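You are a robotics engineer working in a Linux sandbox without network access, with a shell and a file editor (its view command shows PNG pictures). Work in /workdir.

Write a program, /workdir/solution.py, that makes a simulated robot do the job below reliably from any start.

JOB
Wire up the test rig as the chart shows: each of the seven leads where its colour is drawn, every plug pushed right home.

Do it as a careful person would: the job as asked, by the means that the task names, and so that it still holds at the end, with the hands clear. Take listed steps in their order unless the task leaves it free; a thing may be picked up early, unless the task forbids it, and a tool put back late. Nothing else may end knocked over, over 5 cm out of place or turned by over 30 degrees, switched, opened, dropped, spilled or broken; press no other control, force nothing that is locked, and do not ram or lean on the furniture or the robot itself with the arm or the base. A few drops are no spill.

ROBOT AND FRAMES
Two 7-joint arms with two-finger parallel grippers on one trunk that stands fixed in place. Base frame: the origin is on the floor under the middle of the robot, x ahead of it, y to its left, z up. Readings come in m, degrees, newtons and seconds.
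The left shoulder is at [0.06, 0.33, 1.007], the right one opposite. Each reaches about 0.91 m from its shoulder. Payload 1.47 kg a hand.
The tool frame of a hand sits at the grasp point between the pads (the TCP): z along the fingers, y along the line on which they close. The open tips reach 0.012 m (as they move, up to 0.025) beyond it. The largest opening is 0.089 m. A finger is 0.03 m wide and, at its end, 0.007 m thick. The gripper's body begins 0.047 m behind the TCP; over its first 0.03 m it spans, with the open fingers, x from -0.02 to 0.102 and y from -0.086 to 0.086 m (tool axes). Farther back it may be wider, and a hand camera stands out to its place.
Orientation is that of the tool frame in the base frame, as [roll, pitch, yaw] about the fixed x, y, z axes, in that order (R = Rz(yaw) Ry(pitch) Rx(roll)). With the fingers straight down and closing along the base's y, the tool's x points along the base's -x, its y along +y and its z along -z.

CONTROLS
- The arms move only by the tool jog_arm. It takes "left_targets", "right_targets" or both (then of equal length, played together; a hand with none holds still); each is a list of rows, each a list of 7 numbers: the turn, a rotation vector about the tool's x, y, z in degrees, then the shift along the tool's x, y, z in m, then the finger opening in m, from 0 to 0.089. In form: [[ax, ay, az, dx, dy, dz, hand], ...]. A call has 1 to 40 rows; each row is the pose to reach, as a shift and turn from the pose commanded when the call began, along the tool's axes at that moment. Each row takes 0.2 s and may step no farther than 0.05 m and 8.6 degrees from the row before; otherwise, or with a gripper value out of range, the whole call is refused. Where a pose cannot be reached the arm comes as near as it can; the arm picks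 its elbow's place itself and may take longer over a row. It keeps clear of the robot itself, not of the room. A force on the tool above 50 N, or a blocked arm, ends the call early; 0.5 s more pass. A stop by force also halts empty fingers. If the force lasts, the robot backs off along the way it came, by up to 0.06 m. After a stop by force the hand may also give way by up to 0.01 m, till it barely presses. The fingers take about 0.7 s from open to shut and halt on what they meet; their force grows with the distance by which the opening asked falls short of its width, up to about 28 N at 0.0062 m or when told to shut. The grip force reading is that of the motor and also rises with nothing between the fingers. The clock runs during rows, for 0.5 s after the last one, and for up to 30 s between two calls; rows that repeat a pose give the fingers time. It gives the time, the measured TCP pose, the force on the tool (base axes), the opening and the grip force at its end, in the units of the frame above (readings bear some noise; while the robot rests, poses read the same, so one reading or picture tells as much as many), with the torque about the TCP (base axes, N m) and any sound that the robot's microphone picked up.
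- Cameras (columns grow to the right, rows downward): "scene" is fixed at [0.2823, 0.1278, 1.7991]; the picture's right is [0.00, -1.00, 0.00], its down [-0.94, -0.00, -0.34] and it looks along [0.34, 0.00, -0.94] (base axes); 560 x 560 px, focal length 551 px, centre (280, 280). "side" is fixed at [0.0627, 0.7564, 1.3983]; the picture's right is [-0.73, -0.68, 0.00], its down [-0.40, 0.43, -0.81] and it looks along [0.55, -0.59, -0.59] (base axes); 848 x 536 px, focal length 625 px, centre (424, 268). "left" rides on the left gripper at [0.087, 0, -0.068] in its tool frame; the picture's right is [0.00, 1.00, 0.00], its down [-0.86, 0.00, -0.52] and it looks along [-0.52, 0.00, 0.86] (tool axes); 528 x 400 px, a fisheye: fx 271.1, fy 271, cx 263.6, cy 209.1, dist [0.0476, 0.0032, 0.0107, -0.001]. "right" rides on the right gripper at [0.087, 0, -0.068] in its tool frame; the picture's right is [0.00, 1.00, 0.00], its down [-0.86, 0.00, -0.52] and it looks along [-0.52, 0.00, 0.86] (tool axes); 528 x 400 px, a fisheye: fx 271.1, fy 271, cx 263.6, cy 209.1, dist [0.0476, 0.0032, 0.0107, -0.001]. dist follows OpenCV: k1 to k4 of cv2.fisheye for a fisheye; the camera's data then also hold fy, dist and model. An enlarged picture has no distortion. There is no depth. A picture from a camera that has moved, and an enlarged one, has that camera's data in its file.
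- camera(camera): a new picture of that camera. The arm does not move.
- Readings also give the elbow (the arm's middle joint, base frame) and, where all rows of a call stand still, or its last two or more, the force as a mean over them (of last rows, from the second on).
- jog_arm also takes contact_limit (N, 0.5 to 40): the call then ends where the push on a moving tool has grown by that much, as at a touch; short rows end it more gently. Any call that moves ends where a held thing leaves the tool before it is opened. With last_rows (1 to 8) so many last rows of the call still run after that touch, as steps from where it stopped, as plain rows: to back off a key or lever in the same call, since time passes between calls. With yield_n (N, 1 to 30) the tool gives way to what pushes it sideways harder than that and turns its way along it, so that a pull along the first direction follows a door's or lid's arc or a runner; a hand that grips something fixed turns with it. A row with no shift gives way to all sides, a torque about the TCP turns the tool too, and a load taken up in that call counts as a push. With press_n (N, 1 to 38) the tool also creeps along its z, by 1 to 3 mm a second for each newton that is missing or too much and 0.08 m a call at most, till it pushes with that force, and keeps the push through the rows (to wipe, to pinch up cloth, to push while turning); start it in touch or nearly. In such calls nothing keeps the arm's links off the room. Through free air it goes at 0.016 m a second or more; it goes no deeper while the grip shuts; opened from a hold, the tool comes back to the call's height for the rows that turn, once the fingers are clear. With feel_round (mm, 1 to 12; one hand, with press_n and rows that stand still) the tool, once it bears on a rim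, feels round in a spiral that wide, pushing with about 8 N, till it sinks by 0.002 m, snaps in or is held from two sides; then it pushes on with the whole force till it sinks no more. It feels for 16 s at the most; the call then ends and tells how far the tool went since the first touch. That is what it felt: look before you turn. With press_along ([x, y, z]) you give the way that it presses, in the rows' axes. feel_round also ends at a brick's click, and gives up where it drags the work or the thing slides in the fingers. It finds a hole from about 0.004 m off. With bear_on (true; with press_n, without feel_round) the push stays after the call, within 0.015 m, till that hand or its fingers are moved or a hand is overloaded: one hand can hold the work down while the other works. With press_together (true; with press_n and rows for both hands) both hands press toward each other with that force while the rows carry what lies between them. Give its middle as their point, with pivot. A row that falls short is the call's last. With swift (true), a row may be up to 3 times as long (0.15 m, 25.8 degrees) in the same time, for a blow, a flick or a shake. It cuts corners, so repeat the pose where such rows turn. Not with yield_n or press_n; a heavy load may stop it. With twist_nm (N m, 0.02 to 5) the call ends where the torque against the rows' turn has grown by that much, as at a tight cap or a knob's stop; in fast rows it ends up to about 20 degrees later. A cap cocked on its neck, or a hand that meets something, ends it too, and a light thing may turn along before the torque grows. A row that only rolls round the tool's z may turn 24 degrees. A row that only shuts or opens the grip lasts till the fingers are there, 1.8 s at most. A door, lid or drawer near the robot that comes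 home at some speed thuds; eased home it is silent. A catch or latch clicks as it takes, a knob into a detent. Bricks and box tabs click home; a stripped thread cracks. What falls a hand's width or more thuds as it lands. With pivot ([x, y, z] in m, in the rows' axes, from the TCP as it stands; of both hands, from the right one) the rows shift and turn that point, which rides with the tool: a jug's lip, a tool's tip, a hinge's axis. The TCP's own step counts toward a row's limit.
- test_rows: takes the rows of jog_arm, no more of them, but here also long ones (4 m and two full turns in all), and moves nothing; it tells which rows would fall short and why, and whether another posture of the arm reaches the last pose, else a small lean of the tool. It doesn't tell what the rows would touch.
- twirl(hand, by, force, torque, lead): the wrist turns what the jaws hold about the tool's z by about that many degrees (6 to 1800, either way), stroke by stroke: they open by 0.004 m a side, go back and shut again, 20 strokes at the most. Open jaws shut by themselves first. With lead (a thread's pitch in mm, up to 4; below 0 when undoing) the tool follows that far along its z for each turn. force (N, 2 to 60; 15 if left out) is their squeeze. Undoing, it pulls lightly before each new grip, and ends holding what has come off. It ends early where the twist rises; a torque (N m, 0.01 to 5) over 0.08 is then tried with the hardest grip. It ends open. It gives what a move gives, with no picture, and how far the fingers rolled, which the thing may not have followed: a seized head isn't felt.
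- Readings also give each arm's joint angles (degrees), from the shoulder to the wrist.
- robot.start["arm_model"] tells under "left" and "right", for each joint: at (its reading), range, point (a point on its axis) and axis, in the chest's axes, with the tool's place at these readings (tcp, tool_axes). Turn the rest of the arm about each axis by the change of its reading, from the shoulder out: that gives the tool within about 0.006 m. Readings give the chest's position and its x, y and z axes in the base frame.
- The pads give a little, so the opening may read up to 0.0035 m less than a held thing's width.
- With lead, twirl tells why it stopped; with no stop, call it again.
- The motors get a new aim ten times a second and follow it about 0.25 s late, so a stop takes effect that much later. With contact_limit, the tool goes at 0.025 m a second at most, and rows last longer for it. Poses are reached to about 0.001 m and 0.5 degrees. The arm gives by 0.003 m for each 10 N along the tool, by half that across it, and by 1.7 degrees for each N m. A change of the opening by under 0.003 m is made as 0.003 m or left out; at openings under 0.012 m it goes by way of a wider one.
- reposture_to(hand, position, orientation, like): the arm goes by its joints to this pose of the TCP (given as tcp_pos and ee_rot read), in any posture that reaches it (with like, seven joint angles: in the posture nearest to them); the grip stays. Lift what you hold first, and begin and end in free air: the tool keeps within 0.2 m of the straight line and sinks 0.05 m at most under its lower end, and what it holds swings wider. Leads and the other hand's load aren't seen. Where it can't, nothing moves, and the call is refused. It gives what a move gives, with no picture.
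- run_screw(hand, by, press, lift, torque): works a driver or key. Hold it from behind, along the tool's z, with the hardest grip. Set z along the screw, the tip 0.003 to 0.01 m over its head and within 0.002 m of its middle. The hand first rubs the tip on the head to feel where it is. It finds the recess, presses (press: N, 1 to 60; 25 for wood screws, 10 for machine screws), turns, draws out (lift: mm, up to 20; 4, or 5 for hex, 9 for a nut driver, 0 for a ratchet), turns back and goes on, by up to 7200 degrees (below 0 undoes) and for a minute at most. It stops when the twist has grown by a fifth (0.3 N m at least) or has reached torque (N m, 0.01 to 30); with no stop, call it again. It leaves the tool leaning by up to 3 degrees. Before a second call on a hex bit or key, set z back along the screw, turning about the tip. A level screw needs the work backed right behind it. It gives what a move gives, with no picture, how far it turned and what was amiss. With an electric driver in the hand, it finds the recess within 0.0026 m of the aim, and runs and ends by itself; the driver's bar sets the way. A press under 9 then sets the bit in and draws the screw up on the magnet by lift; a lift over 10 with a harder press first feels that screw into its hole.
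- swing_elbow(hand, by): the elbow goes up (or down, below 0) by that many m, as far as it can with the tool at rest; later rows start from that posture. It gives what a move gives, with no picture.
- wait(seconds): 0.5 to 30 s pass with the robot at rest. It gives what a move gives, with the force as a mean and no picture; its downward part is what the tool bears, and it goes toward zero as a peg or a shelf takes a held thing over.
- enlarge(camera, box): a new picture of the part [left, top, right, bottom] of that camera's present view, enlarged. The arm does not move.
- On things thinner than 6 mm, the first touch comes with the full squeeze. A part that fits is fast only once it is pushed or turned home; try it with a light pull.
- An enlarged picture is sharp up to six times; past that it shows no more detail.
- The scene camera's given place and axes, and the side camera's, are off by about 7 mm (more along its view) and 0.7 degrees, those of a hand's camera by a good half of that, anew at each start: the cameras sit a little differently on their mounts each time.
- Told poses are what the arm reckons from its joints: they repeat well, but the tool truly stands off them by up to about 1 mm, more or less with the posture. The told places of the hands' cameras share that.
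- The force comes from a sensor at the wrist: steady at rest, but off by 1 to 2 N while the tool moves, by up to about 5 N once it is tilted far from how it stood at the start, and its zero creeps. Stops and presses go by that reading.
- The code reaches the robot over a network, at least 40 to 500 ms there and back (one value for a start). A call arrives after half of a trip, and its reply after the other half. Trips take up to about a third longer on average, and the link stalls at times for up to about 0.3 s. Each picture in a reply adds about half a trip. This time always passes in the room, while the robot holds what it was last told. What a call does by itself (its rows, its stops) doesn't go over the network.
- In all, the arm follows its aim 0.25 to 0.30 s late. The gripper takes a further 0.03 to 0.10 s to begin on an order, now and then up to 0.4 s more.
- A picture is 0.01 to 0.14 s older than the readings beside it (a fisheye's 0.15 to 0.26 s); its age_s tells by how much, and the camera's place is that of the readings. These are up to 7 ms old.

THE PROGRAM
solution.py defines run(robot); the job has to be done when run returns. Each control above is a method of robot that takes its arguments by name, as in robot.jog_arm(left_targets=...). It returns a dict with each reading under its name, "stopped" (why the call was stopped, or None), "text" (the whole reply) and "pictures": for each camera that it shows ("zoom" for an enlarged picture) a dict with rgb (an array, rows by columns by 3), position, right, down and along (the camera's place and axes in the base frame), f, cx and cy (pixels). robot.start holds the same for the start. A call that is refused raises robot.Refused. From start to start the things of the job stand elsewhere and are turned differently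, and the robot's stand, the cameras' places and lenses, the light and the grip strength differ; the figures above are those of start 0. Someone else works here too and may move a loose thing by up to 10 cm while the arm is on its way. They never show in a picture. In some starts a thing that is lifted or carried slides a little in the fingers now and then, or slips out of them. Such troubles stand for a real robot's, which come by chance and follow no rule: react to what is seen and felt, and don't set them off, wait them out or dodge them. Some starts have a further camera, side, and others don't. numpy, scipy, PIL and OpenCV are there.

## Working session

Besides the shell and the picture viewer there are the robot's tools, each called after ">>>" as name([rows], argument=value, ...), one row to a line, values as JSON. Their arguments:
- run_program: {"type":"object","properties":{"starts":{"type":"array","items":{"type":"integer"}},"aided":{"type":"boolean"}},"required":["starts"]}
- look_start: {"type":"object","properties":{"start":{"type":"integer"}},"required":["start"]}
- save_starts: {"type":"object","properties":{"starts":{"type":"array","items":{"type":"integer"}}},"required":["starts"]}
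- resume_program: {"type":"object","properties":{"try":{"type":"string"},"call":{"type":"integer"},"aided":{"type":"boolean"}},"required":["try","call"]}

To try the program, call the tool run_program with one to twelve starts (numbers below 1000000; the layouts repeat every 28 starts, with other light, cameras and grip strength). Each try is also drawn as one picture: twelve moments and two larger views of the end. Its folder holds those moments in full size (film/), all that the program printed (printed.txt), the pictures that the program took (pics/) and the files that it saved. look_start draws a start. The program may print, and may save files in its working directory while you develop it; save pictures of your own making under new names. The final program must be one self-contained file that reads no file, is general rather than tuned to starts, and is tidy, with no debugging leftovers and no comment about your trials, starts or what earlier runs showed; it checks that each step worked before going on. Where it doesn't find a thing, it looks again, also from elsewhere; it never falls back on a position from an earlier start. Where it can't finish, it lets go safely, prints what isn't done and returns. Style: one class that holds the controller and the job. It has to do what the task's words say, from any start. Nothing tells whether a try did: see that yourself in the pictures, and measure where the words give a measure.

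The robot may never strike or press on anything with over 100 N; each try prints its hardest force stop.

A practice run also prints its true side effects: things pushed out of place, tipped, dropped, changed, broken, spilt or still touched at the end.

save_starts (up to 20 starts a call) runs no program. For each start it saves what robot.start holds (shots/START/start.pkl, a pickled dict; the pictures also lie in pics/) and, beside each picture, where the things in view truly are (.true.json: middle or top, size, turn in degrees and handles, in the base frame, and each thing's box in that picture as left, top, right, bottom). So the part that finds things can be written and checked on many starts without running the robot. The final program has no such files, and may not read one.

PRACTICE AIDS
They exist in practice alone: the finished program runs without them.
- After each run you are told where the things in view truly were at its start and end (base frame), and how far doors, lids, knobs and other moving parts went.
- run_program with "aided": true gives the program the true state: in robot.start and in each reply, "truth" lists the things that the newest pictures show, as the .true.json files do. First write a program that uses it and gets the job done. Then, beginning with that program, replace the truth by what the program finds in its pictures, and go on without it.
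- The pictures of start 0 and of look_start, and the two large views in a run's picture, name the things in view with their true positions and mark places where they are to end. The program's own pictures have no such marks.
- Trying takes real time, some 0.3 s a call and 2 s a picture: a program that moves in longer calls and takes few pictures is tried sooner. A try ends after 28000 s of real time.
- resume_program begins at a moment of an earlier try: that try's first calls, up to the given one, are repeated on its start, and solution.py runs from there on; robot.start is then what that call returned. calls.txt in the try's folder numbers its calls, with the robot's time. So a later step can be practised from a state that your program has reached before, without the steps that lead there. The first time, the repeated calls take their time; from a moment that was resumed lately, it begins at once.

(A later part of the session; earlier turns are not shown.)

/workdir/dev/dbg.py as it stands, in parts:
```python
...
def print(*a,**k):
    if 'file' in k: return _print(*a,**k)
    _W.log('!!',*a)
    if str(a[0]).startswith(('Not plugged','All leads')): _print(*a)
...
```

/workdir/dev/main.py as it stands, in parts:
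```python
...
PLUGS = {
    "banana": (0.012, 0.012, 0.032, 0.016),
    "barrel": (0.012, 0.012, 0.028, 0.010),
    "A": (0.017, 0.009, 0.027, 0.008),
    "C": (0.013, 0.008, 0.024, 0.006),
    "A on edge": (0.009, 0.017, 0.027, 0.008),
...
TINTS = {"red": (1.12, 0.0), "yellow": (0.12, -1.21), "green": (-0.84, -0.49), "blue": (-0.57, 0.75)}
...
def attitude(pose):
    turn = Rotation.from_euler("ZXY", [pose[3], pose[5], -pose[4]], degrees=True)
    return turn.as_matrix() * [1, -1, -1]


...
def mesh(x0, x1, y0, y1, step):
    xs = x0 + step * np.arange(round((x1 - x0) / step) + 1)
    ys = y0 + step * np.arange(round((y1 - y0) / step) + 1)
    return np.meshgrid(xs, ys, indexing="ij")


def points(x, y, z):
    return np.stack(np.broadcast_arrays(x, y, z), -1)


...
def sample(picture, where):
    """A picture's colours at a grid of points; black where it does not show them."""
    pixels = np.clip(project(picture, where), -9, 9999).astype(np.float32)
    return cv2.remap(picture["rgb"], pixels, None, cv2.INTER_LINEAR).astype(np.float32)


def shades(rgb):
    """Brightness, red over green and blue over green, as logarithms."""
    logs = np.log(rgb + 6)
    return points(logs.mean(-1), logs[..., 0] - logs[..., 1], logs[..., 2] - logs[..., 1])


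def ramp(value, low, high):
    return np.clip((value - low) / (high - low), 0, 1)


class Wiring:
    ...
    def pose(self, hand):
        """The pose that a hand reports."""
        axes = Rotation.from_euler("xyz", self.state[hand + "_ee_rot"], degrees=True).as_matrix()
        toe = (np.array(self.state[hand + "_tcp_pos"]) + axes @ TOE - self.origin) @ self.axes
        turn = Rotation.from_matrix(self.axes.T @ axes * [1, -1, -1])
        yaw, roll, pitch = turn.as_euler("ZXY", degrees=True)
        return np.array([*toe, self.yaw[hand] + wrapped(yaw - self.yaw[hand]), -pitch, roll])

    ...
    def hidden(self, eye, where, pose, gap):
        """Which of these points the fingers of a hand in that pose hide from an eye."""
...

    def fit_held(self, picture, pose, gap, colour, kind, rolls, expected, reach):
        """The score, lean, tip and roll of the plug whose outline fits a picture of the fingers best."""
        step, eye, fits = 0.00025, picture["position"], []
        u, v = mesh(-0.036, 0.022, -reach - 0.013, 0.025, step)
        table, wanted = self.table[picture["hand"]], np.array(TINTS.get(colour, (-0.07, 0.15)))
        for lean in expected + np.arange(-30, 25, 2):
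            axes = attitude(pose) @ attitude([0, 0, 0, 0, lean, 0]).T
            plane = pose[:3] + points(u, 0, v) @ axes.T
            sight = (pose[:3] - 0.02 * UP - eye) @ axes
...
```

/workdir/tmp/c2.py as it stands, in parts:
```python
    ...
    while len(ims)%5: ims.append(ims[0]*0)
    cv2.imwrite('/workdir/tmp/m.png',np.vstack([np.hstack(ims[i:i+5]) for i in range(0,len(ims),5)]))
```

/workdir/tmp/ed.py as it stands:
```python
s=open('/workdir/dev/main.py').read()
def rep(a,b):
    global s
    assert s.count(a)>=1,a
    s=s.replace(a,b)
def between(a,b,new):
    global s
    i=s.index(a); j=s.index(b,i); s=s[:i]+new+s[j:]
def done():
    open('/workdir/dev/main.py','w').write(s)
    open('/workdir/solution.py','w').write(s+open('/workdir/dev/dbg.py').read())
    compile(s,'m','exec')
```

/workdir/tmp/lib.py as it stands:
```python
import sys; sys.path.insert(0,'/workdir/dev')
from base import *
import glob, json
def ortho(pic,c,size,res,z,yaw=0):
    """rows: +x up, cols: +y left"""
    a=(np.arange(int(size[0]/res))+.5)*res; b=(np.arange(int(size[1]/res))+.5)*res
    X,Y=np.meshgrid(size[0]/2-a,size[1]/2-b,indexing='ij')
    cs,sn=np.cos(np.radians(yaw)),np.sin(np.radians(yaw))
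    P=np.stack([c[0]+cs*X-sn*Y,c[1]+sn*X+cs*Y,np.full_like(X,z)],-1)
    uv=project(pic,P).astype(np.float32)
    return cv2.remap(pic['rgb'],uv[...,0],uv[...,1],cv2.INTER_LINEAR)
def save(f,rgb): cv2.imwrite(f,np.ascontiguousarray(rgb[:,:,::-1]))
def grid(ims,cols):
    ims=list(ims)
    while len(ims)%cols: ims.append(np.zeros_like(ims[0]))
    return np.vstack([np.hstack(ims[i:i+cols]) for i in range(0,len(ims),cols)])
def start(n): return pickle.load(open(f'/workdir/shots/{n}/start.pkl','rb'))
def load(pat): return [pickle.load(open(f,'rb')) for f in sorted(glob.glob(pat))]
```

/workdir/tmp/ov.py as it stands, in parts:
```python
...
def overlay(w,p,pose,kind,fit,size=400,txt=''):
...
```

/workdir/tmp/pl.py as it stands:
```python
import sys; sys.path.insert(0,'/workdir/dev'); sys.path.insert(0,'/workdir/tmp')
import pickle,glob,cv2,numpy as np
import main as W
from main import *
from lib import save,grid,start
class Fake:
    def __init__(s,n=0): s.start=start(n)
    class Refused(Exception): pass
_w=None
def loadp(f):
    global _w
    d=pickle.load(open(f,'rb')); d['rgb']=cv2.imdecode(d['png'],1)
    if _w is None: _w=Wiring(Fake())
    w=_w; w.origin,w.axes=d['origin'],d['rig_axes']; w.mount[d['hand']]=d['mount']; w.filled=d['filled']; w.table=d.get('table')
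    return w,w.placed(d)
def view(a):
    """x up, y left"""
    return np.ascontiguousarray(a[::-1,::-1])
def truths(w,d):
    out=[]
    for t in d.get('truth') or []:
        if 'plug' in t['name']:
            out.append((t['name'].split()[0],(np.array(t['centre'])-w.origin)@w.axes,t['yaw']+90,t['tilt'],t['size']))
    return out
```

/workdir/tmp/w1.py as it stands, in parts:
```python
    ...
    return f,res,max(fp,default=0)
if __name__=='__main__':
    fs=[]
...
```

```bash
cd /workdir && cat tmp/ov.py; cat tmp/sm.py; nproc; W=250 python tmp/sm.py runs/037_start*/log.txt | grep -v ": T[e]*([^)]*) ok$"
```

```text
from pl import *
def overlay(w,p,pose,kind,fit,size=400,txt=''):
    score,lean,tip,roll=fit
    axes=attitude(pose)@attitude([0,0,0,0,lean,0]).T
    width,th,L,tl=PLUGS[kind]
    turn=Rotation.from_euler('z',roll,degrees=True)
    k=size/p['rgb'].shape[0]
    im=cv2.resize(p['rgb'],None,fx=k,fy=k,interpolation=cv2.INTER_AREA)[:,:,::-1].copy()
    for (a,b,z0,z1) in ((th,width,tl,tl+L),(TIPS[kind][1],TIPS[kind][0],0,tl)):
        P=turn.apply(list(product((-a/2,a/2),(-b/2,b/2),(z0,z1))))+tip
        px=project(p,pose[:3]+P@axes.T)*k
        for q in px: cv2.circle(im,(int(round(q[0])),int(round(q[1]))),1,(255,0,255),-1)
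        h=cv2.convexHull(np.rint(px).astype(np.int32)); ov=im.copy(); cv2.polylines(ov,[h],True,(255,0,255),1); im=cv2.addWeighted(im,0.5,ov,0.5,0)
    cv2.putText(im,txt,(3,14),0,0.45,(0,255,0),1)
    return im
import sys,re
# one line per socket: tactics, failures
for f in sys.argv[1:]:
    print('---',f.split('/')[1]); line=''; prev=None; n0=0
    L=open(f).read().split('\n')
    for i,l in enumerate(L):
        if l.startswith('=='):
            m=re.match(r'== (\w+) (.*) call (\d+)',l); key=m.group(2)
            if key!=prev:
                if line: print(line[:W] if (W:=int(__import__('os').environ.get('W',260))) else line)
                line=f"{m.group(3)} {key}:"; prev=key
            else: line+=' =='
        elif l.startswith('>>'):
            ok=not any(x.startswith('   no way') for x in L[i+1:next((j for j in range(i+1,len(L)) if L[j].startswith(('>>','=='))),len(L))])
            m=re.match(r'>> (\w+) (.*) \[ *(\S+) +(\S+) .*\] (\S+)',l)
            if not m: line+=' ANEW'
            elif ok: line+=f" {m.group(1)[0].upper()}{'e' if 'edge' in m.group(2) else ''}({m.group(3)[:-1]},{m.group(4)[:-1]},{m.group(5)})"
        elif 'PUSH' in l: line+=' ok' if ' OK ' in l else ' FAIL'
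        elif l.startswith('!!'): line+=' !'+l.split(': ')[-1].replace('the ','')[:22]
        elif 'pop' in l: line+=' POP'
        elif 'thud' in l: line+=' THUD'
        elif re.search(r'above 50|blocked',l): line+=' STOP'
    print(line[:300])
2
--- 037_start13
149 jig -: N(-10,80,352) S(-28,97,348) T(-25,145,332) ok
407 jig DATA: S(-98,-306,340) T(-74,-348,8) ok
450 hub 1: S(-76,-271,28) Te(-48,-316,44) FAIL ok
537 hub 2: T(47,-431,352) THUD !held thing left tool;  T(20,-416,4) ok
639 pink phone: T(-13,-377,36) ok !!! All leads are plugg
--- 037_start14
146 jig -: S(40,82,352) S(17,155,320) N(17,156,320) T(-3,174,320) ok
252 jig +: S(1,212,312) T(19,223,304) ok
346 hub 12V: S(71,147,296) T(18,175,316) ok
399 jig DATA: S(15,-371,0) T(-14,-377,0) ok
569 pink phone: T(-88,-354,44) ok !!! All leads are plugg
--- 037_start15
143 jig -: S(25,94,344) T(-1,130,336) ok
246 jig +: T(-86,240,356) THUD !held thing left tool;  T(-85,276,352) ok
394 jig DATA: T(6,-316,348) !plug sits badly in fin S(5,-316,348) T(-29,-314,348) !plug sits badly in fin S(-30,-314,344) N(-55,-300,348) N(-7,-267,0) == S(-59,-303,344) T(-4,-348,8) !plug sits badly in fin T(-4,-348,4) !plug sits badly in fin S(-3,-
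716 hub 1: N(-67,-266,0) S(-74,-268,0) !fingers shut on nothin S(-74,-267,356) !held thing left tool;  N(-73,-268,356) T(-103,-265,352) FAIL !plug has slipped Ne(-110,-302,356) == Ne(-109,-292,348) Ne(-108,-289,344) Se(-108,-293,348) Se(-104,-388,352
1010 hub 2: S(-48,-415,20)
--- 037_start16
132 jig -: N(-37,84,348) S(-32,96,344) S(-14,134,332) N(-6,149,324) T(-30,166,324) ok
273 jig +: S(-44,250,336) T(-61,226,336) ok
338 meter COM: S(-24,250,312) T(-46,227,316) ok
387 hub 12V: S(34,89,332) S(11,161,316) N(19,148,316) N(9,159,316) S(8,160,316) S(16,147,316) ANEW POP ok == T(-10,229,300) ok
559 jig DATA: S(5,-302,0) T(-61,-332,0) !plug sits badly in fin T(-60,-334,352) ok
629 hub 1: S(3,-278,68) T(-68,-360,60) !plug sits badly in fin T(-66,-359,56) ok
701 hub 2: T(-67,-472,12) !plug sits badly in fin S(-69,-474,48) T(-91,-450,48) !plug sits badly in fin S(-87,-448,60) N(-87,-479,64) N(-88,-483,64) == S(-92,-495,64) T(-86,-464,68) ok
848 purple phone: Te(-44,-491,72) !plug sits badly in fin T(-48,-478,96) ok
900 hub 3: S(-9,-340,332) T(-77,-349,336) !plug sits badly in fin S(-69,-342,0) T(-73,-423,4) ok
990 pink phone: T(-69,-352,24) ok !!! All leads are plugg
--- 037_start17
74 meter A: S(59,181,284) T(5,202,296) ok
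169 jig -: N(-60,82,352) S(-72,82,352) T(-28,136,332) FAIL !left hand did not arri T(-20,130,312) ok
308 jig +: T(-69,159,324) !plug sits badly in fin T(-65,160,328) ok
491 jig DATA: S(-108,-265,4) T(-37,-320,20) ok
541 hub 1: S(-97,-217,60) T(-22,-311,76) ok
654 hub 3: Te(-17,-314,24) FAIL FAIL FAIL !plug did not go in Ne(-30,-270,8) Ne(6,-263,0) Se(-34,-311,16) T(-53,-349,16) ok
822 pink phone: Te(-25,-343,12) ok !!! All leads are plugg
--- 037_start19
69 meter A: S(50,193,288) T(10,185,300) ok
373 jig DATA: S(-33,-297,344) T(-62,-318,344) ok
415 hub 1: N(-28,-272,352) S(-38,-286,8) S(-22,-322,40) !fingers shut on nothin N(-17,-317,60) S(-20,-320,60) S(25,-346,84) ANEW POP ok == S(-69,-408,72) T(-29,-405,72) ok
670 hub 3: N(-74,-360,36) S(-94,-361,28) S(-76,-418,28) T(-75,-466,28) ok
744 pink phone: Te(-87,-382,32) ok !!! All leads are plugg
--- 037_start20
43 supply +: T(-72,182,20) FAIL POP ok
116 supply -: T(-97,101,344) FAIL FAIL POP FAIL POP !plug did not go in T(-96,105,356) FAIL !plug sits badly in fin S(-33,130,304) S(-46,198,300) N(-73,199,308) N(-84,234,316) == T(-110,256,316) FAIL POP ok
346 jig -: N(21,83,348) N(22,84,348) S(22,85,348) T(-20,136,12) ok
522 hub 12V: ANEW POP !plug has slipped == T(-16,266,288) ok
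614 jig DATA: S(-73,-308,0) T(-75,-344,0) ok
657 hub 1: Ne(-71,-269,4) Ne(-71,-276,12) Se(-69,-283,16) T(-59,-318,40) ok
845 pink phone: T(-13,-413,52) ok !supply 12V
--- 037_start21
39 supply +: T(-39,176,4) THUD !held thing left tool;  T(-40,209,356) ok
84 meter A: T(-54,138,336) !fingers do not hold pl ANEW POP ok == T(15,210,292) ok
222 supply -: T(-85,94,356) THUD !held thing left tool;  T(-106,80,4) ok
493 jig DATA: S(41,-330,340) T(1,-344,340) ok
536 hub 1: S(49,-273,24) POP T(3,-334,44) !right hand did not arr T(20,-300,60) ok
686 hub 3: N(54,-351,328) T(57,-320,328) ok
728 pink phone: T(18,-345,44) ok !!! All leads are plugg
--- 037_start22
102 supply -: S(-32,113,336) T(-26,142,328) ok
253 meter COM: S(19,205,292) !fingers shut on nothin S(18,202,296) T(-23,194,304) ok
369 jig DATA: S(-91,-312,344) T(-60,-316,344) ok
411 hub 1: S(-88,-270,356) S(-89,-348,20) N(-60,-298,20) N(-72,-301,16) S(-76,-302,16) S(-62,-360,28) ANEW POP ok == S(-14,-398,100) T(14,-404,104) FAIL FAIL FAIL !plug did not go in T(15,-396,84) !plug sits badly in fin S(19,-394,60) N(-27,-352,16) 
1251 hub 2: Ne(115,-330,200)
--- 037_start23
170 jig -: N(8,81,352) S(-12,97,344) T(23,231,304) ok
276 jig +: !it found no way there; == T(-78,188,332) ok
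446 jig DATA: S(18,-322,8) T(-74,-344,4) ok
495 hub 1: Ne(-5,-278,56) S(3,-278,68) S(-7,-347,72) N(-18,-334,64) T(-26,-348,68) ok
692 hub 3: S(-90,-271,352) T(-87,-342,356) ok
734 pink phone: T(-73,-296,20) ok !!! All leads are plugg
--- 037_start24
96 supply -: !it found no way there; == T(-30,122,340) ok
165 jig -: N(-37,82,352) T(-47,97,344) ok
358 jig DATA: S(77,-306,28) T(-11,-333,8) ok
400 hub 1: N(43,-272,192) T(68,-296,184) ok
460 hub 2: S(12,-436,344) T(-57,-419,348) ok
576 pink phone: T(-105,-354,16) ok !!! All leads are plugg
--- 037_start25
39 supply +: T(46,172,28) FAIL POP ok
89 meter A: T(37,199,308) !plug sits badly in fin T(39,196,300) ok
205 jig -: N(-36,80,344) N(-34,82,340) N(-34,82,340) N(-32,83,340) S(-32,85,336) T(-22,153,328) ok
396 hub 12V: T(46,219,296) !plug sits badly in fin T(50,211,276) ok
487 jig DATA: S(-48,-310,348) T(-62,-349,348) FAIL FAIL !plug sits badly in fin T(-59,-349,348) ok
655 hub 2: T(-89,-454,340) THUD !held thing left tool;  T(-100,-450,352) ok
699 purple phone: Te(-75,-456,60) FAIL !right hand did not arr T(-72,-439,88) FAIL POP !plug sits badly in fin Ne(-71,-434,216) S(-66,-471,208) Ne(-60,-406,12) Se(-72,-407,4) ANEW POP ok == T(-32,-461,160) FAIL FAIL FAIL !plug did not go in T(-32,-462,160) FAIL
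```

```bash
cd /workdir && cat tmp/pl.py; cat > tmp/g1.py <<'EOF'
import sys,time
from ov import *
from multiprocessing import Pool
def one(f):
    w,p=loadp(f); pose,gap,kind,rolls,expected,reach=pickle.load(open(f[:-3]+"arg","rb"))
    t=time.time(); fit=w.fit_held(p,pose,gap,p["job"][0],kind,rolls,expected,reach); t=time.time()-t
    tr=[x for x in truths(w,p) if np.linalg.norm(x[1]-pose[:3])<0.04]
    sc,lean,tip,roll=fit; axes=attitude(pose)@attitude([0,0,0,0,lean,0]).T
    c=pose[:3]+axes@(tip+[0,0,(PLUGS[kind][2]+PLUGS[kind][3])/2])
    txt=f"{f[9:-10].replace('start','')} {p['job'][0][:3]} {kind[0]} s{sc*1e3:.0f} l{lean:.0f}/{expected:.0f} tip {tip[0]*1e3:.1f} {tip[2]*1e3:.1f} r{roll:.0f}"
    bad=False; e=None
    if tr:
        e=(c-tr[0][1])*1e3; txt+=f" | tilt {tr[0][3]} err {e[0]:.1f} {e[1]:.1f} {e[2]:.1f}"; dl=abs(abs(lean-pose[4])-tr[0][3]); bad=dl>5 or max(abs(e[[0,2]]))>3; e=[*e,dl]
    odd=not tr and (lean-expected>8 or lean-expected<-12)
    return txt+(' BAD' if bad else ' ODD' if odd else ''),overlay(w,p,pose,kind,fit,300,txt[:34]),bad or odd,t,e,(f,lean,tip)
if __name__=='__main__':
    fs=sorted(sum((glob.glob(a) for a in sys.argv[1:]),[]))
    with Pool(2) as P: R=P.map(one,fs)
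    for r in R:
        if r[2]: print(r[0])
    print('bad',sum(r[2] for r in R),'of',len(R),'time',np.mean([r[3] for r in R]))
    E=np.array([r[4] for r in R if r[4] is not None]); print(np.round(np.percentile(E,[2,10,50,90,98],axis=0).T,1))
    pickle.dump([r[5] for r in R],open('/workdir/tmp/g1_last.pkl','wb'))
    ims=[r[1] for r in R if r[2]][:20]
    if ims:
        while len(ims)%5: ims.append(ims[0]*0)
        cv2.imwrite('/workdir/tmp/m.png',np.vstack([np.hstack(ims[i:i+5]) for i in range(0,len(ims),5)]))
EOF
time PYTHONPATH=tmp:dev python tmp/g1.py 'runs/037_start*/*gauge.pkl'; cp tmp/g1_last.pkl tmp/g1_v6.pkl
```

```text
import sys; sys.path.insert(0,'/workdir/dev'); sys.path.insert(0,'/workdir/tmp')
import pickle,glob,cv2,numpy as np
import main as W
from main import *
from lib import save,grid,start
class Fake:
    def __init__(s,n=0): s.start=start(n)
    class Refused(Exception): pass
_w=None
def loadp(f):
    global _w
    d=pickle.load(open(f,'rb')); d['rgb']=cv2.imdecode(d['png'],1)
    if _w is None: _w=Wiring(Fake())
    w=_w; w.origin,w.axes=d['origin'],d['rig_axes']; w.mount[d['hand']]=d['mount']; w.filled=d['filled']; w.table=d.get('table')
    return w,w.placed(d)
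def view(a):
    """x up, y left"""
    return np.ascontiguousarray(a[::-1,::-1])
def truths(w,d):
    out=[]
    for t in d.get('truth') or []:
        if 'plug' in t['name']:
            out.append((t['name'].split()[0],(np.array(t['centre'])-w.origin)@w.axes,t['yaw']+90,t['tilt'],t['size']))
    return outTraceback (most recent call last):
  File "/workdir/tmp/g1.py", line 2, in <module>
    from ov import *
  File "/workdir/tmp/ov.py", line 1, in <module>
    from pl import *
  File "/workdir/tmp/pl.py", line 2, in <module>
    import pickle,glob,cv2,numpy as np
ModuleNotFoundError: No module named 'cv2'

real	0m0.054s
user	0m0.044s
sys	0m0.008s
cp: cannot stat 'tmp/g1_last.pkl': No such file or directory
```

```bash
cd /workdir && echo $PYTHONPATH; time python tmp/g1.py 'runs/037_start*/*gauge.pkl'; cp tmp/g1_last.pkl tmp/g1_v6.pkl
```

```text
13/p048 whi A s9 l50/60 tip -13.2 -29.7 r90 | tilt 15 err -0.2 0.2 2.2 BAD
15/p042 whi C s14 l92/68 tip -2.2 -25.8 r0 | tilt 14 err -0.1 -0.7 12.2 BAD
15/p047 whi C s17 l89/75 tip -3.2 -34.5 r0 | tilt 16 err -1.7 -0.4 4.0 BAD
15/p059 whi C s16 l88/68 tip -3.0 -34.3 r0 | tilt 1 err -3.2 -1.1 3.3 BAD
15/p062 whi C s17 l89/75 tip -3.2 -34.5 r0 | tilt 1 err -0.3 0.2 2.3 BAD
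15/p072 whi C s15 l88/68 tip -3.0 -34.3 r0 | tilt 1 err -3.0 -1.3 3.1 BAD
15/p076 whi C s19 l89/75 tip -3.2 -34.5 r0 | tilt 3 err -1.5 -0.8 3.2 BAD
15/p098 whi A s7 l80/60 tip -7.2 -39.5 r0 | tilt 5 err -12.8 -2.4 0.8 BAD
16/p065 whi C s18 l62/68 tip -4.7 -29.1 r0 | tilt 6 err 2.4 1.2 3.3 BAD
16/p069 whi C s13 l61/75 tip -8.7 -29.5 r0 | tilt 6 err 2.6 1.2 4.3 BAD
16/p096 gre A s18 l50/68 tip -10.7 -29.8 r0 ODD
16/p112 blu A s16 l59/75 tip -9.7 -30.7 r0 ODD
20/p026 bla b s23 l52/68 tip -11.0 -37.8 r0 | tilt 10 err 4.0 -0.5 0.9 BAD
21/p067 whi A s9 l66/68 tip -5.2 -27.6 r0 | tilt 10 err -2.6 -1.1 -11.6 BAD
22/p066 whi A s23 l70/68 tip -3.7 -37.8 r0 | tilt 13 err -0.8 -0.6 -3.0 BAD
25/p076 gre C s14 l90/68 tip -2.0 -32.0 r0 ODD
bad 16 of 205 time 1.8732027193395102
[[-2.6 -1.5 -0.   1.1  1.9]
 [-1.1 -0.5  0.2  1.1  1.6]
 [-1.8 -0.8  0.8  2.1  3.3]
 [ 0.   0.1  0.8  2.  30.8]]
real	3m15.649s
user	6m14.213s
sys	0m1.111s
```

View /workdir/tmp/m.png

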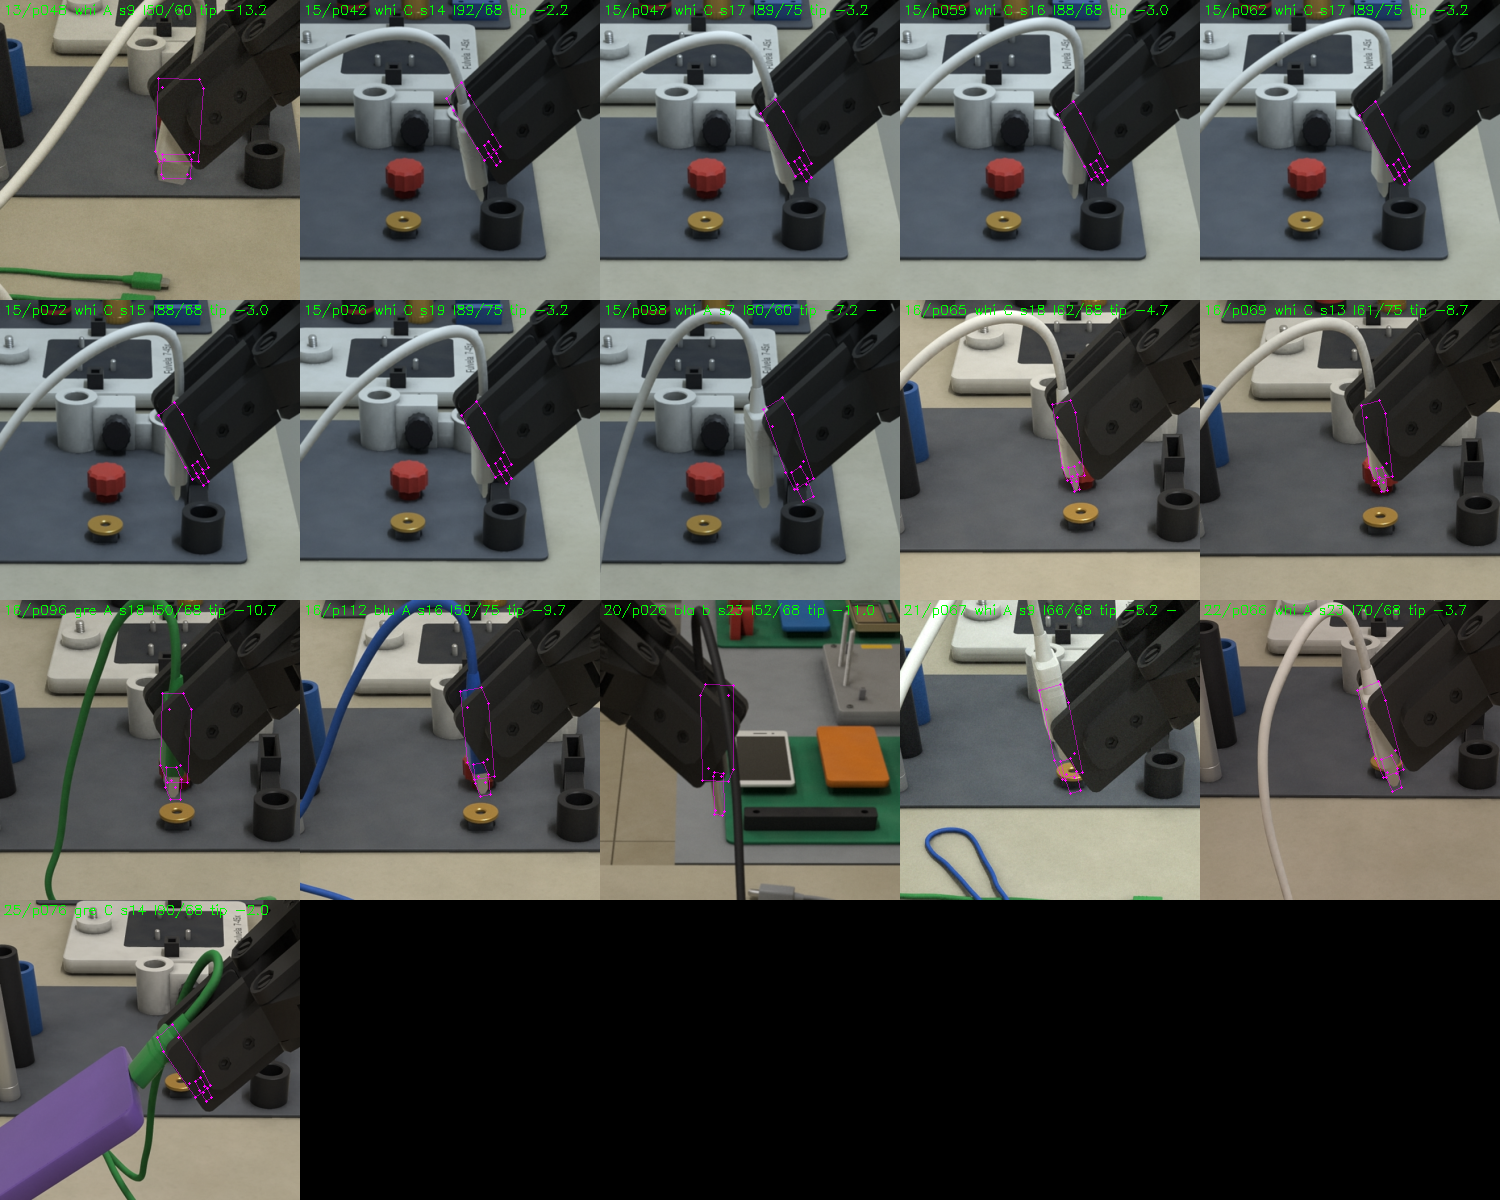

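```bash
cd /workdir && python - <<'EOF'
import sys; sys.path.insert(0,'tmp')
import ed
from ed import rep,done
rep("""        for lean in expected + np.arange(-30, 25, 2):""","""        for lean in expected + np.arange(-28, 15, 2):""")
rep("""            unlike = ((1 - like) * shown).astype(np.float32)
""","""            unlike = ((1 - like * (1 if colour in ("black", "grey") else 1.4)) * shown).astype(np.float32)
""")
rep("""abs(v + reach) > 0.009)""","""abs(v + reach - 0.002) > 0.011)""")
done()
EOF
time python tmp/g1.py 'runs/037_start*/*gauge.pkl'
grep -h "gauge<" runs/037_start*/log.txt | grep "| -\?12 5[45]" | sed 's/.* \([lr]\) \[\([^ ]* [^ ]*\) .*q=/\1 \2 /' | shuf -n 30 --random-source=dev/main.py | sort
```

```text
13/p048 whi A s16 l46/60 tip -15.5 -37.7 r90 | tilt 15 err -0.2 0.2 -6.9 BAD
15/p062 whi C s17 l89/75 tip -3.2 -34.5 r0 | tilt 1 err -0.3 0.2 2.3 BAD
15/p076 whi C s19 l89/75 tip -3.2 -34.5 r0 | tilt 3 err -1.5 -0.8 3.2 BAD
16/p065 whi C s23 l62/68 tip -4.7 -29.1 r0 | tilt 6 err 2.4 1.2 3.3 BAD
16/p069 whi C s15 l61/75 tip -8.7 -29.5 r0 | tilt 6 err 2.6 1.2 4.3 BAD
16/p085 gre A s19 l59/75 tip -9.2 -31.2 r0 ODD
16/p096 gre A s22 l52/68 tip -10.5 -28.6 r0 ODD
16/p112 blu A s19 l59/75 tip -9.7 -30.7 r0 ODD
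20/p026 bla b s23 l52/68 tip -11.0 -37.8 r0 | tilt 10 err 4.0 -0.5 0.9 BAD
21/p067 whi A s16 l70/68 tip -5.7 -24.8 r0 | tilt 10 err -3.0 -1.1 -8.3 BAD
22/p066 whi A s30 l70/68 tip -3.7 -37.8 r0 | tilt 13 err -0.8 -0.6 -3.0 BAD
25/p076 gre C s17 l40/68 tip 0.3 -34.0 r0 ODD
bad 12 of 205 time 1.6496690354696135
[[-2.1 -1.2  0.   1.1  1.9]
 [-0.7 -0.4  0.2  1.1  1.6]
 [-2.2 -0.8  0.8  1.9  2.4]
 [ 0.   0.1  0.8  2.   5.7]]
l -10.3 100.3 [-1, -9, 23, 159, 15, -26, -5, 1.3]
l -10.5 100.3 [8, -11, 1, 162, -6, -25, 4, 1.3]
l -10.9 100.6 [58, -34, -38, 168, 49, -29, -56, 1.27]
l -11.2 100.4 [-6, -16, 47, 161, 41, -24, -13, 1.3]
l -11.4 99.6 [-20, -23, 52, 164, 11, -21, 15, 1.29]
l -11.5 101.0 [-12, -20, 49, 163, 26, -22, 1, 1.29]
l 18.9 49.4 [40, -27, -11, 172, 43, -27, -33, 1.29]
l 19.1 49.4 [4, -4, 18, 153, 18, -25, -10, 1.3]
l 19.3 50.5 [-42, -23, 76, 154, 9, -19, 22, 1.28]
l 19.4 50.6 [8, -8, 2, 136, 140, 4, -141, 1.31]
l 19.7 49.7 [-42, -21, 78, 153, 18, -19, 13, 1.28]
l 20.0 48.6 [56, -4, -32, 152, 27, -26, -19, 1.3]
l 20.3 49.6 [51, -27, -20, 170, 51, -29, -43, 1.29]
l 21.6 50.2 [10, -8, 0, 136, 140, 3, -141, 1.3]
l 22.3 100.4 [16, -14, 32, 160, 58, -27, -26, 1.3]
l 23.0 100.7 [51, -36, -31, 171, 51, -27, -55, 1.27]
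l 23.1 99.6 [-22, -31, 48, 166, -18, -20, 40, 1.28]
l 23.6 100.2 [59, -38, -36, 169, 58, -30, -64, 1.27]
l 23.7 100.2 [51, -35, -31, 170, 52, -27, -55, 1.27]
l 24.1 100.9 [53, -36, -33, 170, 53, -27, -57, 1.27]
l 24.5 99.0 [38, -32, -23, 173, 34, -22, -39, 1.28]
r -10.0 -289.6 [-15, -15, 60, 157, 46, -23, -14, 1.3]
r -10.4 -289.2 [-19, -18, 61, 159, 38, -21, -6, 1.29]
r -10.4 -290.4 [6, -6, 25, 155, 35, -26, -18, 1.3]
r -10.6 -290.1 [64, -58, -66, 160, -114, 31, 73, 1.18]
r -11.1 -290.5 [-35, -15, 56, 158, -3, -23, 17, 1.3]
r -9.8 -289.5 [45, -26, -26, 169, 35, -26, -35, 1.29]
r 18.8 -240.7 [-13, -2, 41, 151, 28, -25, -16, 1.3]
r 20.2 -240.4 [4, -1, 25, 150, 34, -26, -21, 1.3]
r 23.0 -289.1 [63, -34, -34, 169, 58, -33, -57, 1.28]
real	2m53.093s
user	5m26.796s
sys	0m0.903s
```

```bash
cd /workdir && python - <<'EOF'
import sys; sys.path.insert(0,'tmp')
import ed
from ed import rep,done
rep("""        for lean in expected + np.arange(-28, 15, 2):""","""        for lean in np.arange(expected - 28, min(expected + 15, 80), 2):""")
rep("""            unlike = ((1 - like * (1 if colour in ("black", "grey") else 1.4)) * shown).astype(np.float32)
""","""            unlike = ((1 - 1.15 * like) * shown).astype(np.float32)
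""")
rep("""abs(v + reach - 0.002) > 0.011)""","""abs(v + reach - 0.004) > 0.013)""")
done()
EOF
time python tmp/g1.py 'runs/037_start*/*gauge.pkl'
```

```text
13/p048 whi A s12 l64/60 tip -10.5 -21.0 r90 | tilt 15 err 0.9 0.5 13.7 BAD
15/p042 whi C s13 l78/68 tip -0.7 -19.1 r0 | tilt 14 err 5.8 0.6 16.0 BAD
15/p062 whi C s8 l61/75 tip -13.7 -27.5 r0 | tilt 1 err -1.7 -0.1 5.7 BAD
15/p072 whi C s11 l70/68 tip -10.7 -30.6 r0 | tilt 1 err -4.4 -1.5 5.4 BAD
15/p076 whi C s10 l67/75 tip -12.0 -29.7 r0 | tilt 3 err -2.7 -1.0 5.6 BAD
15/p098 whi A s5 l60/60 tip -15.2 -30.5 r0 | tilt 5 err -13.3 -2.5 6.1 BAD
16/p057 gre b s38 l34/60 tip 1.3 -33.8 r0 | tilt 4 err 17.8 -3.4 9.1 BAD
16/p065 whi C s20 l62/68 tip -4.7 -29.1 r0 | tilt 6 err 2.4 1.2 3.3 BAD
16/p069 whi C s14 l61/75 tip -8.7 -29.5 r0 | tilt 6 err 2.6 1.2 4.3 BAD
16/p085 gre A s17 l59/75 tip -9.2 -31.2 r0 ODD
16/p096 gre A s19 l50/68 tip -10.7 -29.8 r0 ODD
16/p112 blu A s17 l59/75 tip -9.7 -30.7 r0 ODD
20/p026 bla b s26 l52/68 tip -11.0 -37.8 r0 | tilt 10 err 4.0 -0.5 0.9 BAD
20/p038 bla b s41 l58/60 tip -0.7 -42.7 r0 | tilt 6 err 5.9 -0.4 0.3 BAD
21/p067 whi A s20 l66/68 tip -5.0 -19.6 r0 | tilt 10 err -0.9 -0.7 -3.8 BAD
22/p066 whi A s26 l70/68 tip -3.7 -37.8 r0 | tilt 13 err -0.8 -0.6 -3.0 BAD
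bad 16 of 205 time 1.5245002793102729
[[-2.4 -1.3  0.   1.2  3.9]
 [-1.1 -0.5  0.2  1.1  1.6]
 [-1.8 -0.8  0.9  2.1  6.1]
 [ 0.   0.1  0.8  2.   8.8]]
real	2m40.957s
user	5m0.403s
sys	0m0.905s
```

```bash
cd /workdir && cp dev/main_v6.py dev/main.py && python - <<'EOF'
import sys; sys.path.insert(0,'tmp')
import ed
from ed import rep,done
rep("""        for lean in expected + np.arange(-30, 25, 2):""","""        for lean in np.arange(expected - 26, min(expected + 15, 80), 2):""")
rep("""    def fit_held(self,""","""    def spot_fingers(self, picture, pose, gap):
        \"\"\"A pose, shifted across the view to where a picture shows the dark fingertips.\"\"\"
        step, margin, axes, eye = 0.00025, 16, attitude(pose), picture["position"]
        u, v = mesh(-0.042, 0.012, -0.022, 0.012, step)
        plane = pose[:3] + points(u, 0, v) @ axes.T
        light = cv2.GaussianBlur(shades(sample(picture, plane))[..., 0], (0, 0), 1.2)
        clear = cv2.GaussianBlur(np.float32(~self.hidden(eye, 2 * plane - eye, pose, gap)), (0, 0), 1.5)
        inner = (slice(margin, -margin),) * 2
        score = sum(cv2.matchTemplate(np.tanh(seen / 0.04), drawn[inner], cv2.TM_CCORR)
                    for seen, drawn in zip(np.gradient(light), np.gradient(clear)))
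        across, along = (np.array(np.unravel_index(score.argmax(), score.shape)) - margin) * step
        return pose + [*axes @ (across, 0, along), 0, 0, 0]

    def fit_held(self,""")
done()
EOF
cat > tmp/g2.py <<'EOF'
import sys,time
from ov import *
old={f:(l,t) for f,l,t in pickle.load(open('tmp/g1_v6.pkl','rb'))}
R=[];ims=[]
for f in sorted(old):
    w,p=loadp(f); pose,gap,kind,rolls,expected,reach=pickle.load(open(f[:-3]+"arg","rb"))
    q=w.spot_fingers(p,pose,gap); d=(q-pose)[:3]*1e3; dt=d@attitude(pose)
    tr=[x for x in truths(w,p) if np.linalg.norm(x[1]-pose[:3])<0.04]
    lean,tip=old[f]; axes=attitude(pose)@attitude([0,0,0,0,lean,0]).T
    c=pose[:3]+axes@(tip+[0,0,(PLUGS[kind][2]+PLUGS[kind][3])/2])
    e=(c-tr[0][1])*1e3 if tr else np.full(3,np.nan)
    R.append((f[14:16],p['hand'],p['job'][0],*d,*e,*dt))
import itertools
for k,g in itertools.groupby(R,key=lambda r:r[:2]):
    g=list(g); A=np.array([r[3:] for r in g])
    print(k,len(g),'shift x',np.round(np.percentile(A[:,0],[0,50,100]),1),'z',np.round(np.percentile(A[:,2],[0,50,100]),1),'err',np.round(np.nanmedian(A[:,[3,5]],0),1),'tool',np.round(np.median(A[:,[6,8]],0),1))
A=np.array([r[3:] for r in R]); A=A[~np.isnan(A[:,3])]
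for n,i in (('x',0),('z',2)): print(n,np.round(np.percentile(A[:,3+i],[5,25,50,75,95]),1),np.round(np.percentile(A[:,3+i]-A[:,i],[5,25,50,75,95]),1))
EOF
time python tmp/g2.py
```

```text
('13', 'right') 8 shift x [-2.2  0.3  2.6] z [0.3 1.6 2.5] err [-0.  2.] tool [ 1.5 -0.7]
('13', 'left') 7 shift x [-1.4 -1.   1.9] z [-3.3 -0.6  0.2] err [-0.8  1.5] tool [-1.  -0.5]
('14', 'right') 8 shift x [-2.5  0.6  0.7] z [0.8 1.4 3. ] err [0.4 1. ] tool [ 1.4 -0.3]
('14', 'left') 6 shift x [0.1 0.3 0.7] z [-1.2 -0.3  0.1] err [0.8 0.4] tool [-0.   0.4]
('15', 'right') 8 shift x [-0.7  0.1  2.5] z [-0.3  1.2  1.9] err [0.5 1.5] tool [ 1.1 -0.6]
('15', 'left') 7 shift x [0.5 0.7 1. ] z [-0.8 -0.6 -0.4] err [-1.7  3.2] tool [-0.  1.]
('16', 'right') 9 shift x [-4.2 -1.6 -0. ] z [-3.1 -2.1 -0.1] err [-0.1 -0.8] tool [-2.5 -0.2]
('16', 'left') 12 shift x [1.  1.6 1.9] z [1.4 1.9 2.3] err [2.1 2.5] tool [2.5 0.2]
('17', 'right') 10 shift x [-1.1 -0.1  1. ] z [0.2 1.  1.8] err [-0.   1.5] tool [ 0.8 -0.7]
('17', 'left') 9 shift x [-1.4 -1.3 -0.2] z [-3.8 -2.5 -2. ] err [-0. -0.] tool [-2.8  0.5]
('19', 'right') 8 shift x [-1.  -0.3 -0.1] z [-0.6  0.1  1. ] err [0.5 0.7] tool [-0.  -0.3]
('19', 'left') 7 shift x [-0.7 -0.3  0.2] z [-0.1  0.1  0.6] err [0.1 1.3] tool [-0.2 -0.2]
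('20', 'right') 15 shift x [-2.4  1.   2.6] z [-0.6  0.3  2.6] err [ 1.2 -0. ] tool [0.7 0.7]
('20', 'left') 6 shift x [-1.  -0.7 -0.6] z [-0.9 -0.5 -0.1] err [-0.2  1.3] tool [-0.9 -0.4]
('21', 'right') 9 shift x [-3.6 -0.3  1.7] z [-2.7 -1.3  0.8] err [ 0.  -0.3] tool [-1.3  0.5]
('21', 'left') 7 shift x [-0.4 -0.1  0.3] z [0.  0.4 1.1] err [-0.2 -0.4] tool [ 0.5 -0.5]
('22', 'right') 8 shift x [-1.4 -0.9  1.7] z [-0.9  1.1  1.3] err [-0.8  1.4] tool [ 0.4 -1.4]
('22', 'left') 8 shift x [-1.3 -0.9 -0.7] z [-2.3 -2.  -1.8] err [-0.8 -1.8] tool [-2.2  0.5]
('23', 'right') 8 shift x [-1.5 -0.9 -0.5] z [-0.   0.4  0.8] err [-0.4  1. ] tool [-0.2 -0.9]
('23', 'left') 6 shift x [1.1 1.4 3.6] z [-1.7 -0.1  0. ] err [1.8 1.6] tool [0.8 1.2]
('24', 'right') 8 shift x [-0.2  0.   1.6] z [-2.4 -1.2 -0.8] err [0.6 0.1] tool [-1.   0.8]
('24', 'left') 6 shift x [-1.7 -1.6 -1.4] z [-0.8 -0.2  0.1] err [-1.2  0.2] tool [-1.1 -1.3]
('25', 'right') 11 shift x [-3.4 -1.6  1.5] z [-1.7  0.1  1.5] err [-1.8  0.7] tool [-0.8 -1.3]
('25', 'left') 14 shift x [-0.8 -0.4  0.6] z [-2.8 -1.4  0.8] err [-1.1 -0.2] tool [-1.4  0.5]
x [-1.9 -0.7 -0.   0.5  1.7] [-2.2 -0.4  0.2  0.6  2.2]
z [-1.4 -0.1  0.8  1.4  2.4] [-1.1 -0.   0.6  1.4  2.9]
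real	0m10.565s
user	0m10.358s
sys	0m0.238s
```

```bash
cd /workdir && cat > tmp/g3.py <<'EOF'
import sys
from ov import *
ims=[]
for a in sys.argv[1:]:
    f=f'runs/037_start{a}_gauge.pkl'
    w,p=loadp(f); pose,gap,kind,rolls,expected,reach=pickle.load(open(f[:-3]+"arg","rb"))
    step=0.00025; eye=p['position']; u,v=mesh(-0.036,0.022,-reach-0.013,0.025,step)
    axes=attitude(pose)@attitude([0,0,0,0,expected,0]).T
    plane=pose[:3]+points(u,0,v)@axes.T
    rgb=sample(p,plane); image=cv2.GaussianBlur(shades(rgb),(0,0),1.2)
    near,both=(w.hidden(eye,eye+far*(plane[::4,::4]-eye),pose,gap).astype(np.uint8) for far in (1,2))
    disc=np.ones((3,3),np.uint8); blind=cv2.dilate(near,disc)|cv2.morphologyEx(both,cv2.MORPH_GRADIENT,disc)
    shown=1-blind.repeat(4,0).repeat(4,1)[:len(u),:len(u.T)]
    colour=p['job'][0]; table,wanted=w.table[p['hand']],np.array(TINTS.get(colour,(-0.07,0.15)))
    light,tint=image[...,0]-table[0],image[...,1:]-table[1:]
    like=ramp(np.linalg.norm(tint-wanted,axis=-1)/(0.2+0.45*np.linalg.norm(wanted)),1,0.5)
    like*={"black":ramp(light,-0.3,-0.7),"white":ramp(light,-0.8,-0.4)}.get(colour,1)
    A=(255*(rgb/255)**0.6).astype(np.uint8); A[cv2.morphologyEx(shown,cv2.MORPH_GRADIENT,disc)>0]=(255,0,255)
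    B=np.dstack([like*255]*3).astype(np.uint8)
    C=np.dstack([np.clip((light+2)*110,0,255)]*3).astype(np.uint8)
    print(a,table, light[np.abs(u+0.012)<0.0001][::12].round(1))
    im=np.vstack([x.transpose(1,0,2)[::-1][:280] for x in (A,B)])
    ims.append(cv2.resize(im,(350,800))[:,:,::-1])
cv2.imwrite('tmp/m.png',np.hstack(ims))
EOF
python tmp/g3.py 15/p042 15/p062 15/p098 16/p069 21/p067
```

```text
15/p042 [ 5.201  -0.039  -0.0504] [-1.1 -2.6 -2.4 -1.3 -1.3 -1.6 -1.9 -1.9 -1.9 -2.  -2.  -2.  -1.8 -1.8 -1.8 -1.8 -1.4 -2.  -2.  -2.  -0.6 -0.4 -0.4 -0.3 -1. ]
15/p062 [ 5.201  -0.039  -0.0504] [-2.  -2.6 -1.1 -0.9 -1.2 -1.7 -1.7 -1.8 -1.8 -1.8 -1.7 -1.6 -1.7 -1.6 -1.6 -1.6 -1.2 -0.6 -1.6 -1.5  0.2  0.1  0.1  0.1 -0.4]
15/p098 [ 5.201  -0.039  -0.0504] [-2.  -1.8 -1.2 -1.2 -1.9 -1.8 -1.5 -1.3 -1.4 -1.8 -1.8 -1.7 -1.7 -1.7 -1.7 -1.7 -1.7 -1.3 -1.9 -1.9 -1.8 -1.1 -0.3 -0.2 -0.9]
16/p069 [ 5.2266  0.0415 -0.1285] [-0.7 -0.7 -0.7 -0.7 -0.8 -0.8 -1.7 -1.7 -1.7 -1.7 -1.5 -1.6 -1.5 -1.7 -1.7 -1.6 -1.6 -1.3 -0.6 -0.4 -0.3 -0.3 -0.3 -0.3 -0.1]
21/p067 [ 5.3737  0.0044 -0.1172] [-0.1 -0.1 -0.1 -1.1 -0.7 -0.7 -1.5 -1.6 -1.6 -1.6 -1.7 -1.7 -1.7 -1.6 -1.6 -1.5 -1.6 -1.2 -1.8 -1.7 -1.8 -0.8 -0.3 -0.  -0.1]
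```

View /workdir/tmp/m.png

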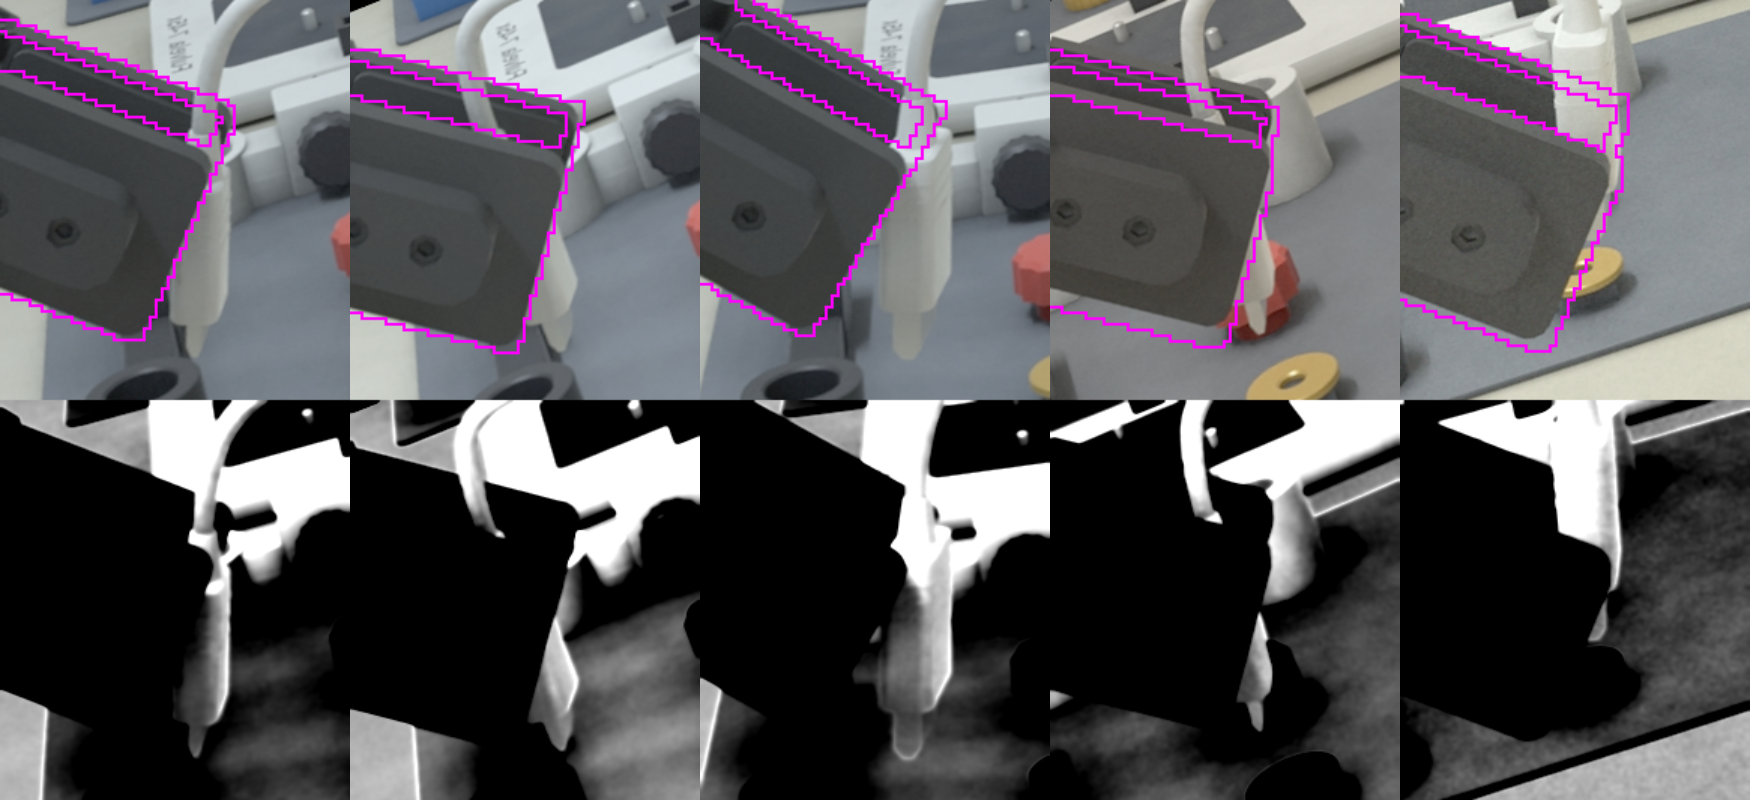

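```bash
cd /workdir && cp dev/main_v6.py dev/main.py && python - <<'EOF'
import sys; sys.path.insert(0,'tmp')
import ed
from ed import rep,done
rep("""        for lean in expected + np.arange(-30, 25, 2):""","""        for lean in np.arange(expected - 26, min(expected + 15, 80), 2):""")
rep("""            like *= {"black": ramp(light, -0.3, -0.7), "white": ramp(light, -0.8, -0.4)}.get(colour, 1)""",
"""            like *= {"black": ramp(light, -0.3, -0.7), "white": ramp(light, -1.05, -0.7)}.get(colour, 1)""")
done()
EOF
time python tmp/g1.py 'runs/037_start*/*gauge.pkl'
```

```text
13/p048 whi A s11 l46/60 tip -15.5 -37.7 r90 | tilt 15 err -0.2 0.2 -6.9 BAD
15/p059 whi C s14 l66/68 tip -3.7 -33.6 r0 | tilt 1 err 2.5 0.1 0.4 BAD
15/p062 whi C s11 l75/75 tip -3.5 -34.2 r0 | tilt 1 err 3.3 1.0 -0.2 BAD
15/p072 whi C s15 l66/68 tip -4.0 -33.6 r0 | tilt 1 err 2.4 -0.1 0.3 BAD
15/p076 whi C s12 l75/75 tip -3.5 -34.5 r0 | tilt 3 err 2.1 -0.0 0.4 BAD
16/p065 whi C s19 l62/68 tip -4.7 -29.1 r0 | tilt 6 err 2.4 1.2 3.3 BAD
16/p069 whi C s15 l61/75 tip -8.7 -29.5 r0 | tilt 6 err 2.6 1.2 4.3 BAD
16/p096 gre A s18 l50/68 tip -10.7 -29.8 r0 ODD
16/p112 blu A s16 l59/75 tip -9.7 -30.7 r0 ODD
20/p026 bla b s23 l52/68 tip -11.0 -37.8 r0 | tilt 10 err 4.0 -0.5 0.9 BAD
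21/p067 whi A s12 l66/68 tip -5.2 -27.6 r0 | tilt 10 err -2.6 -1.1 -11.6 BAD
22/p066 whi A s24 l70/68 tip -3.7 -37.8 r0 | tilt 13 err -0.8 -0.6 -3.0 BAD
bad 12 of 205 time 1.4867523914430198
[[-2.1 -1.1  0.1  1.3  2.5]
 [-0.7 -0.4  0.2  1.1  1.6]
 [-2.2 -0.9  0.6  1.9  2.3]
 [ 0.   0.1  0.8  2.   9.7]]
real	2m37.527s
user	4m52.575s
sys	0m0.875s
```

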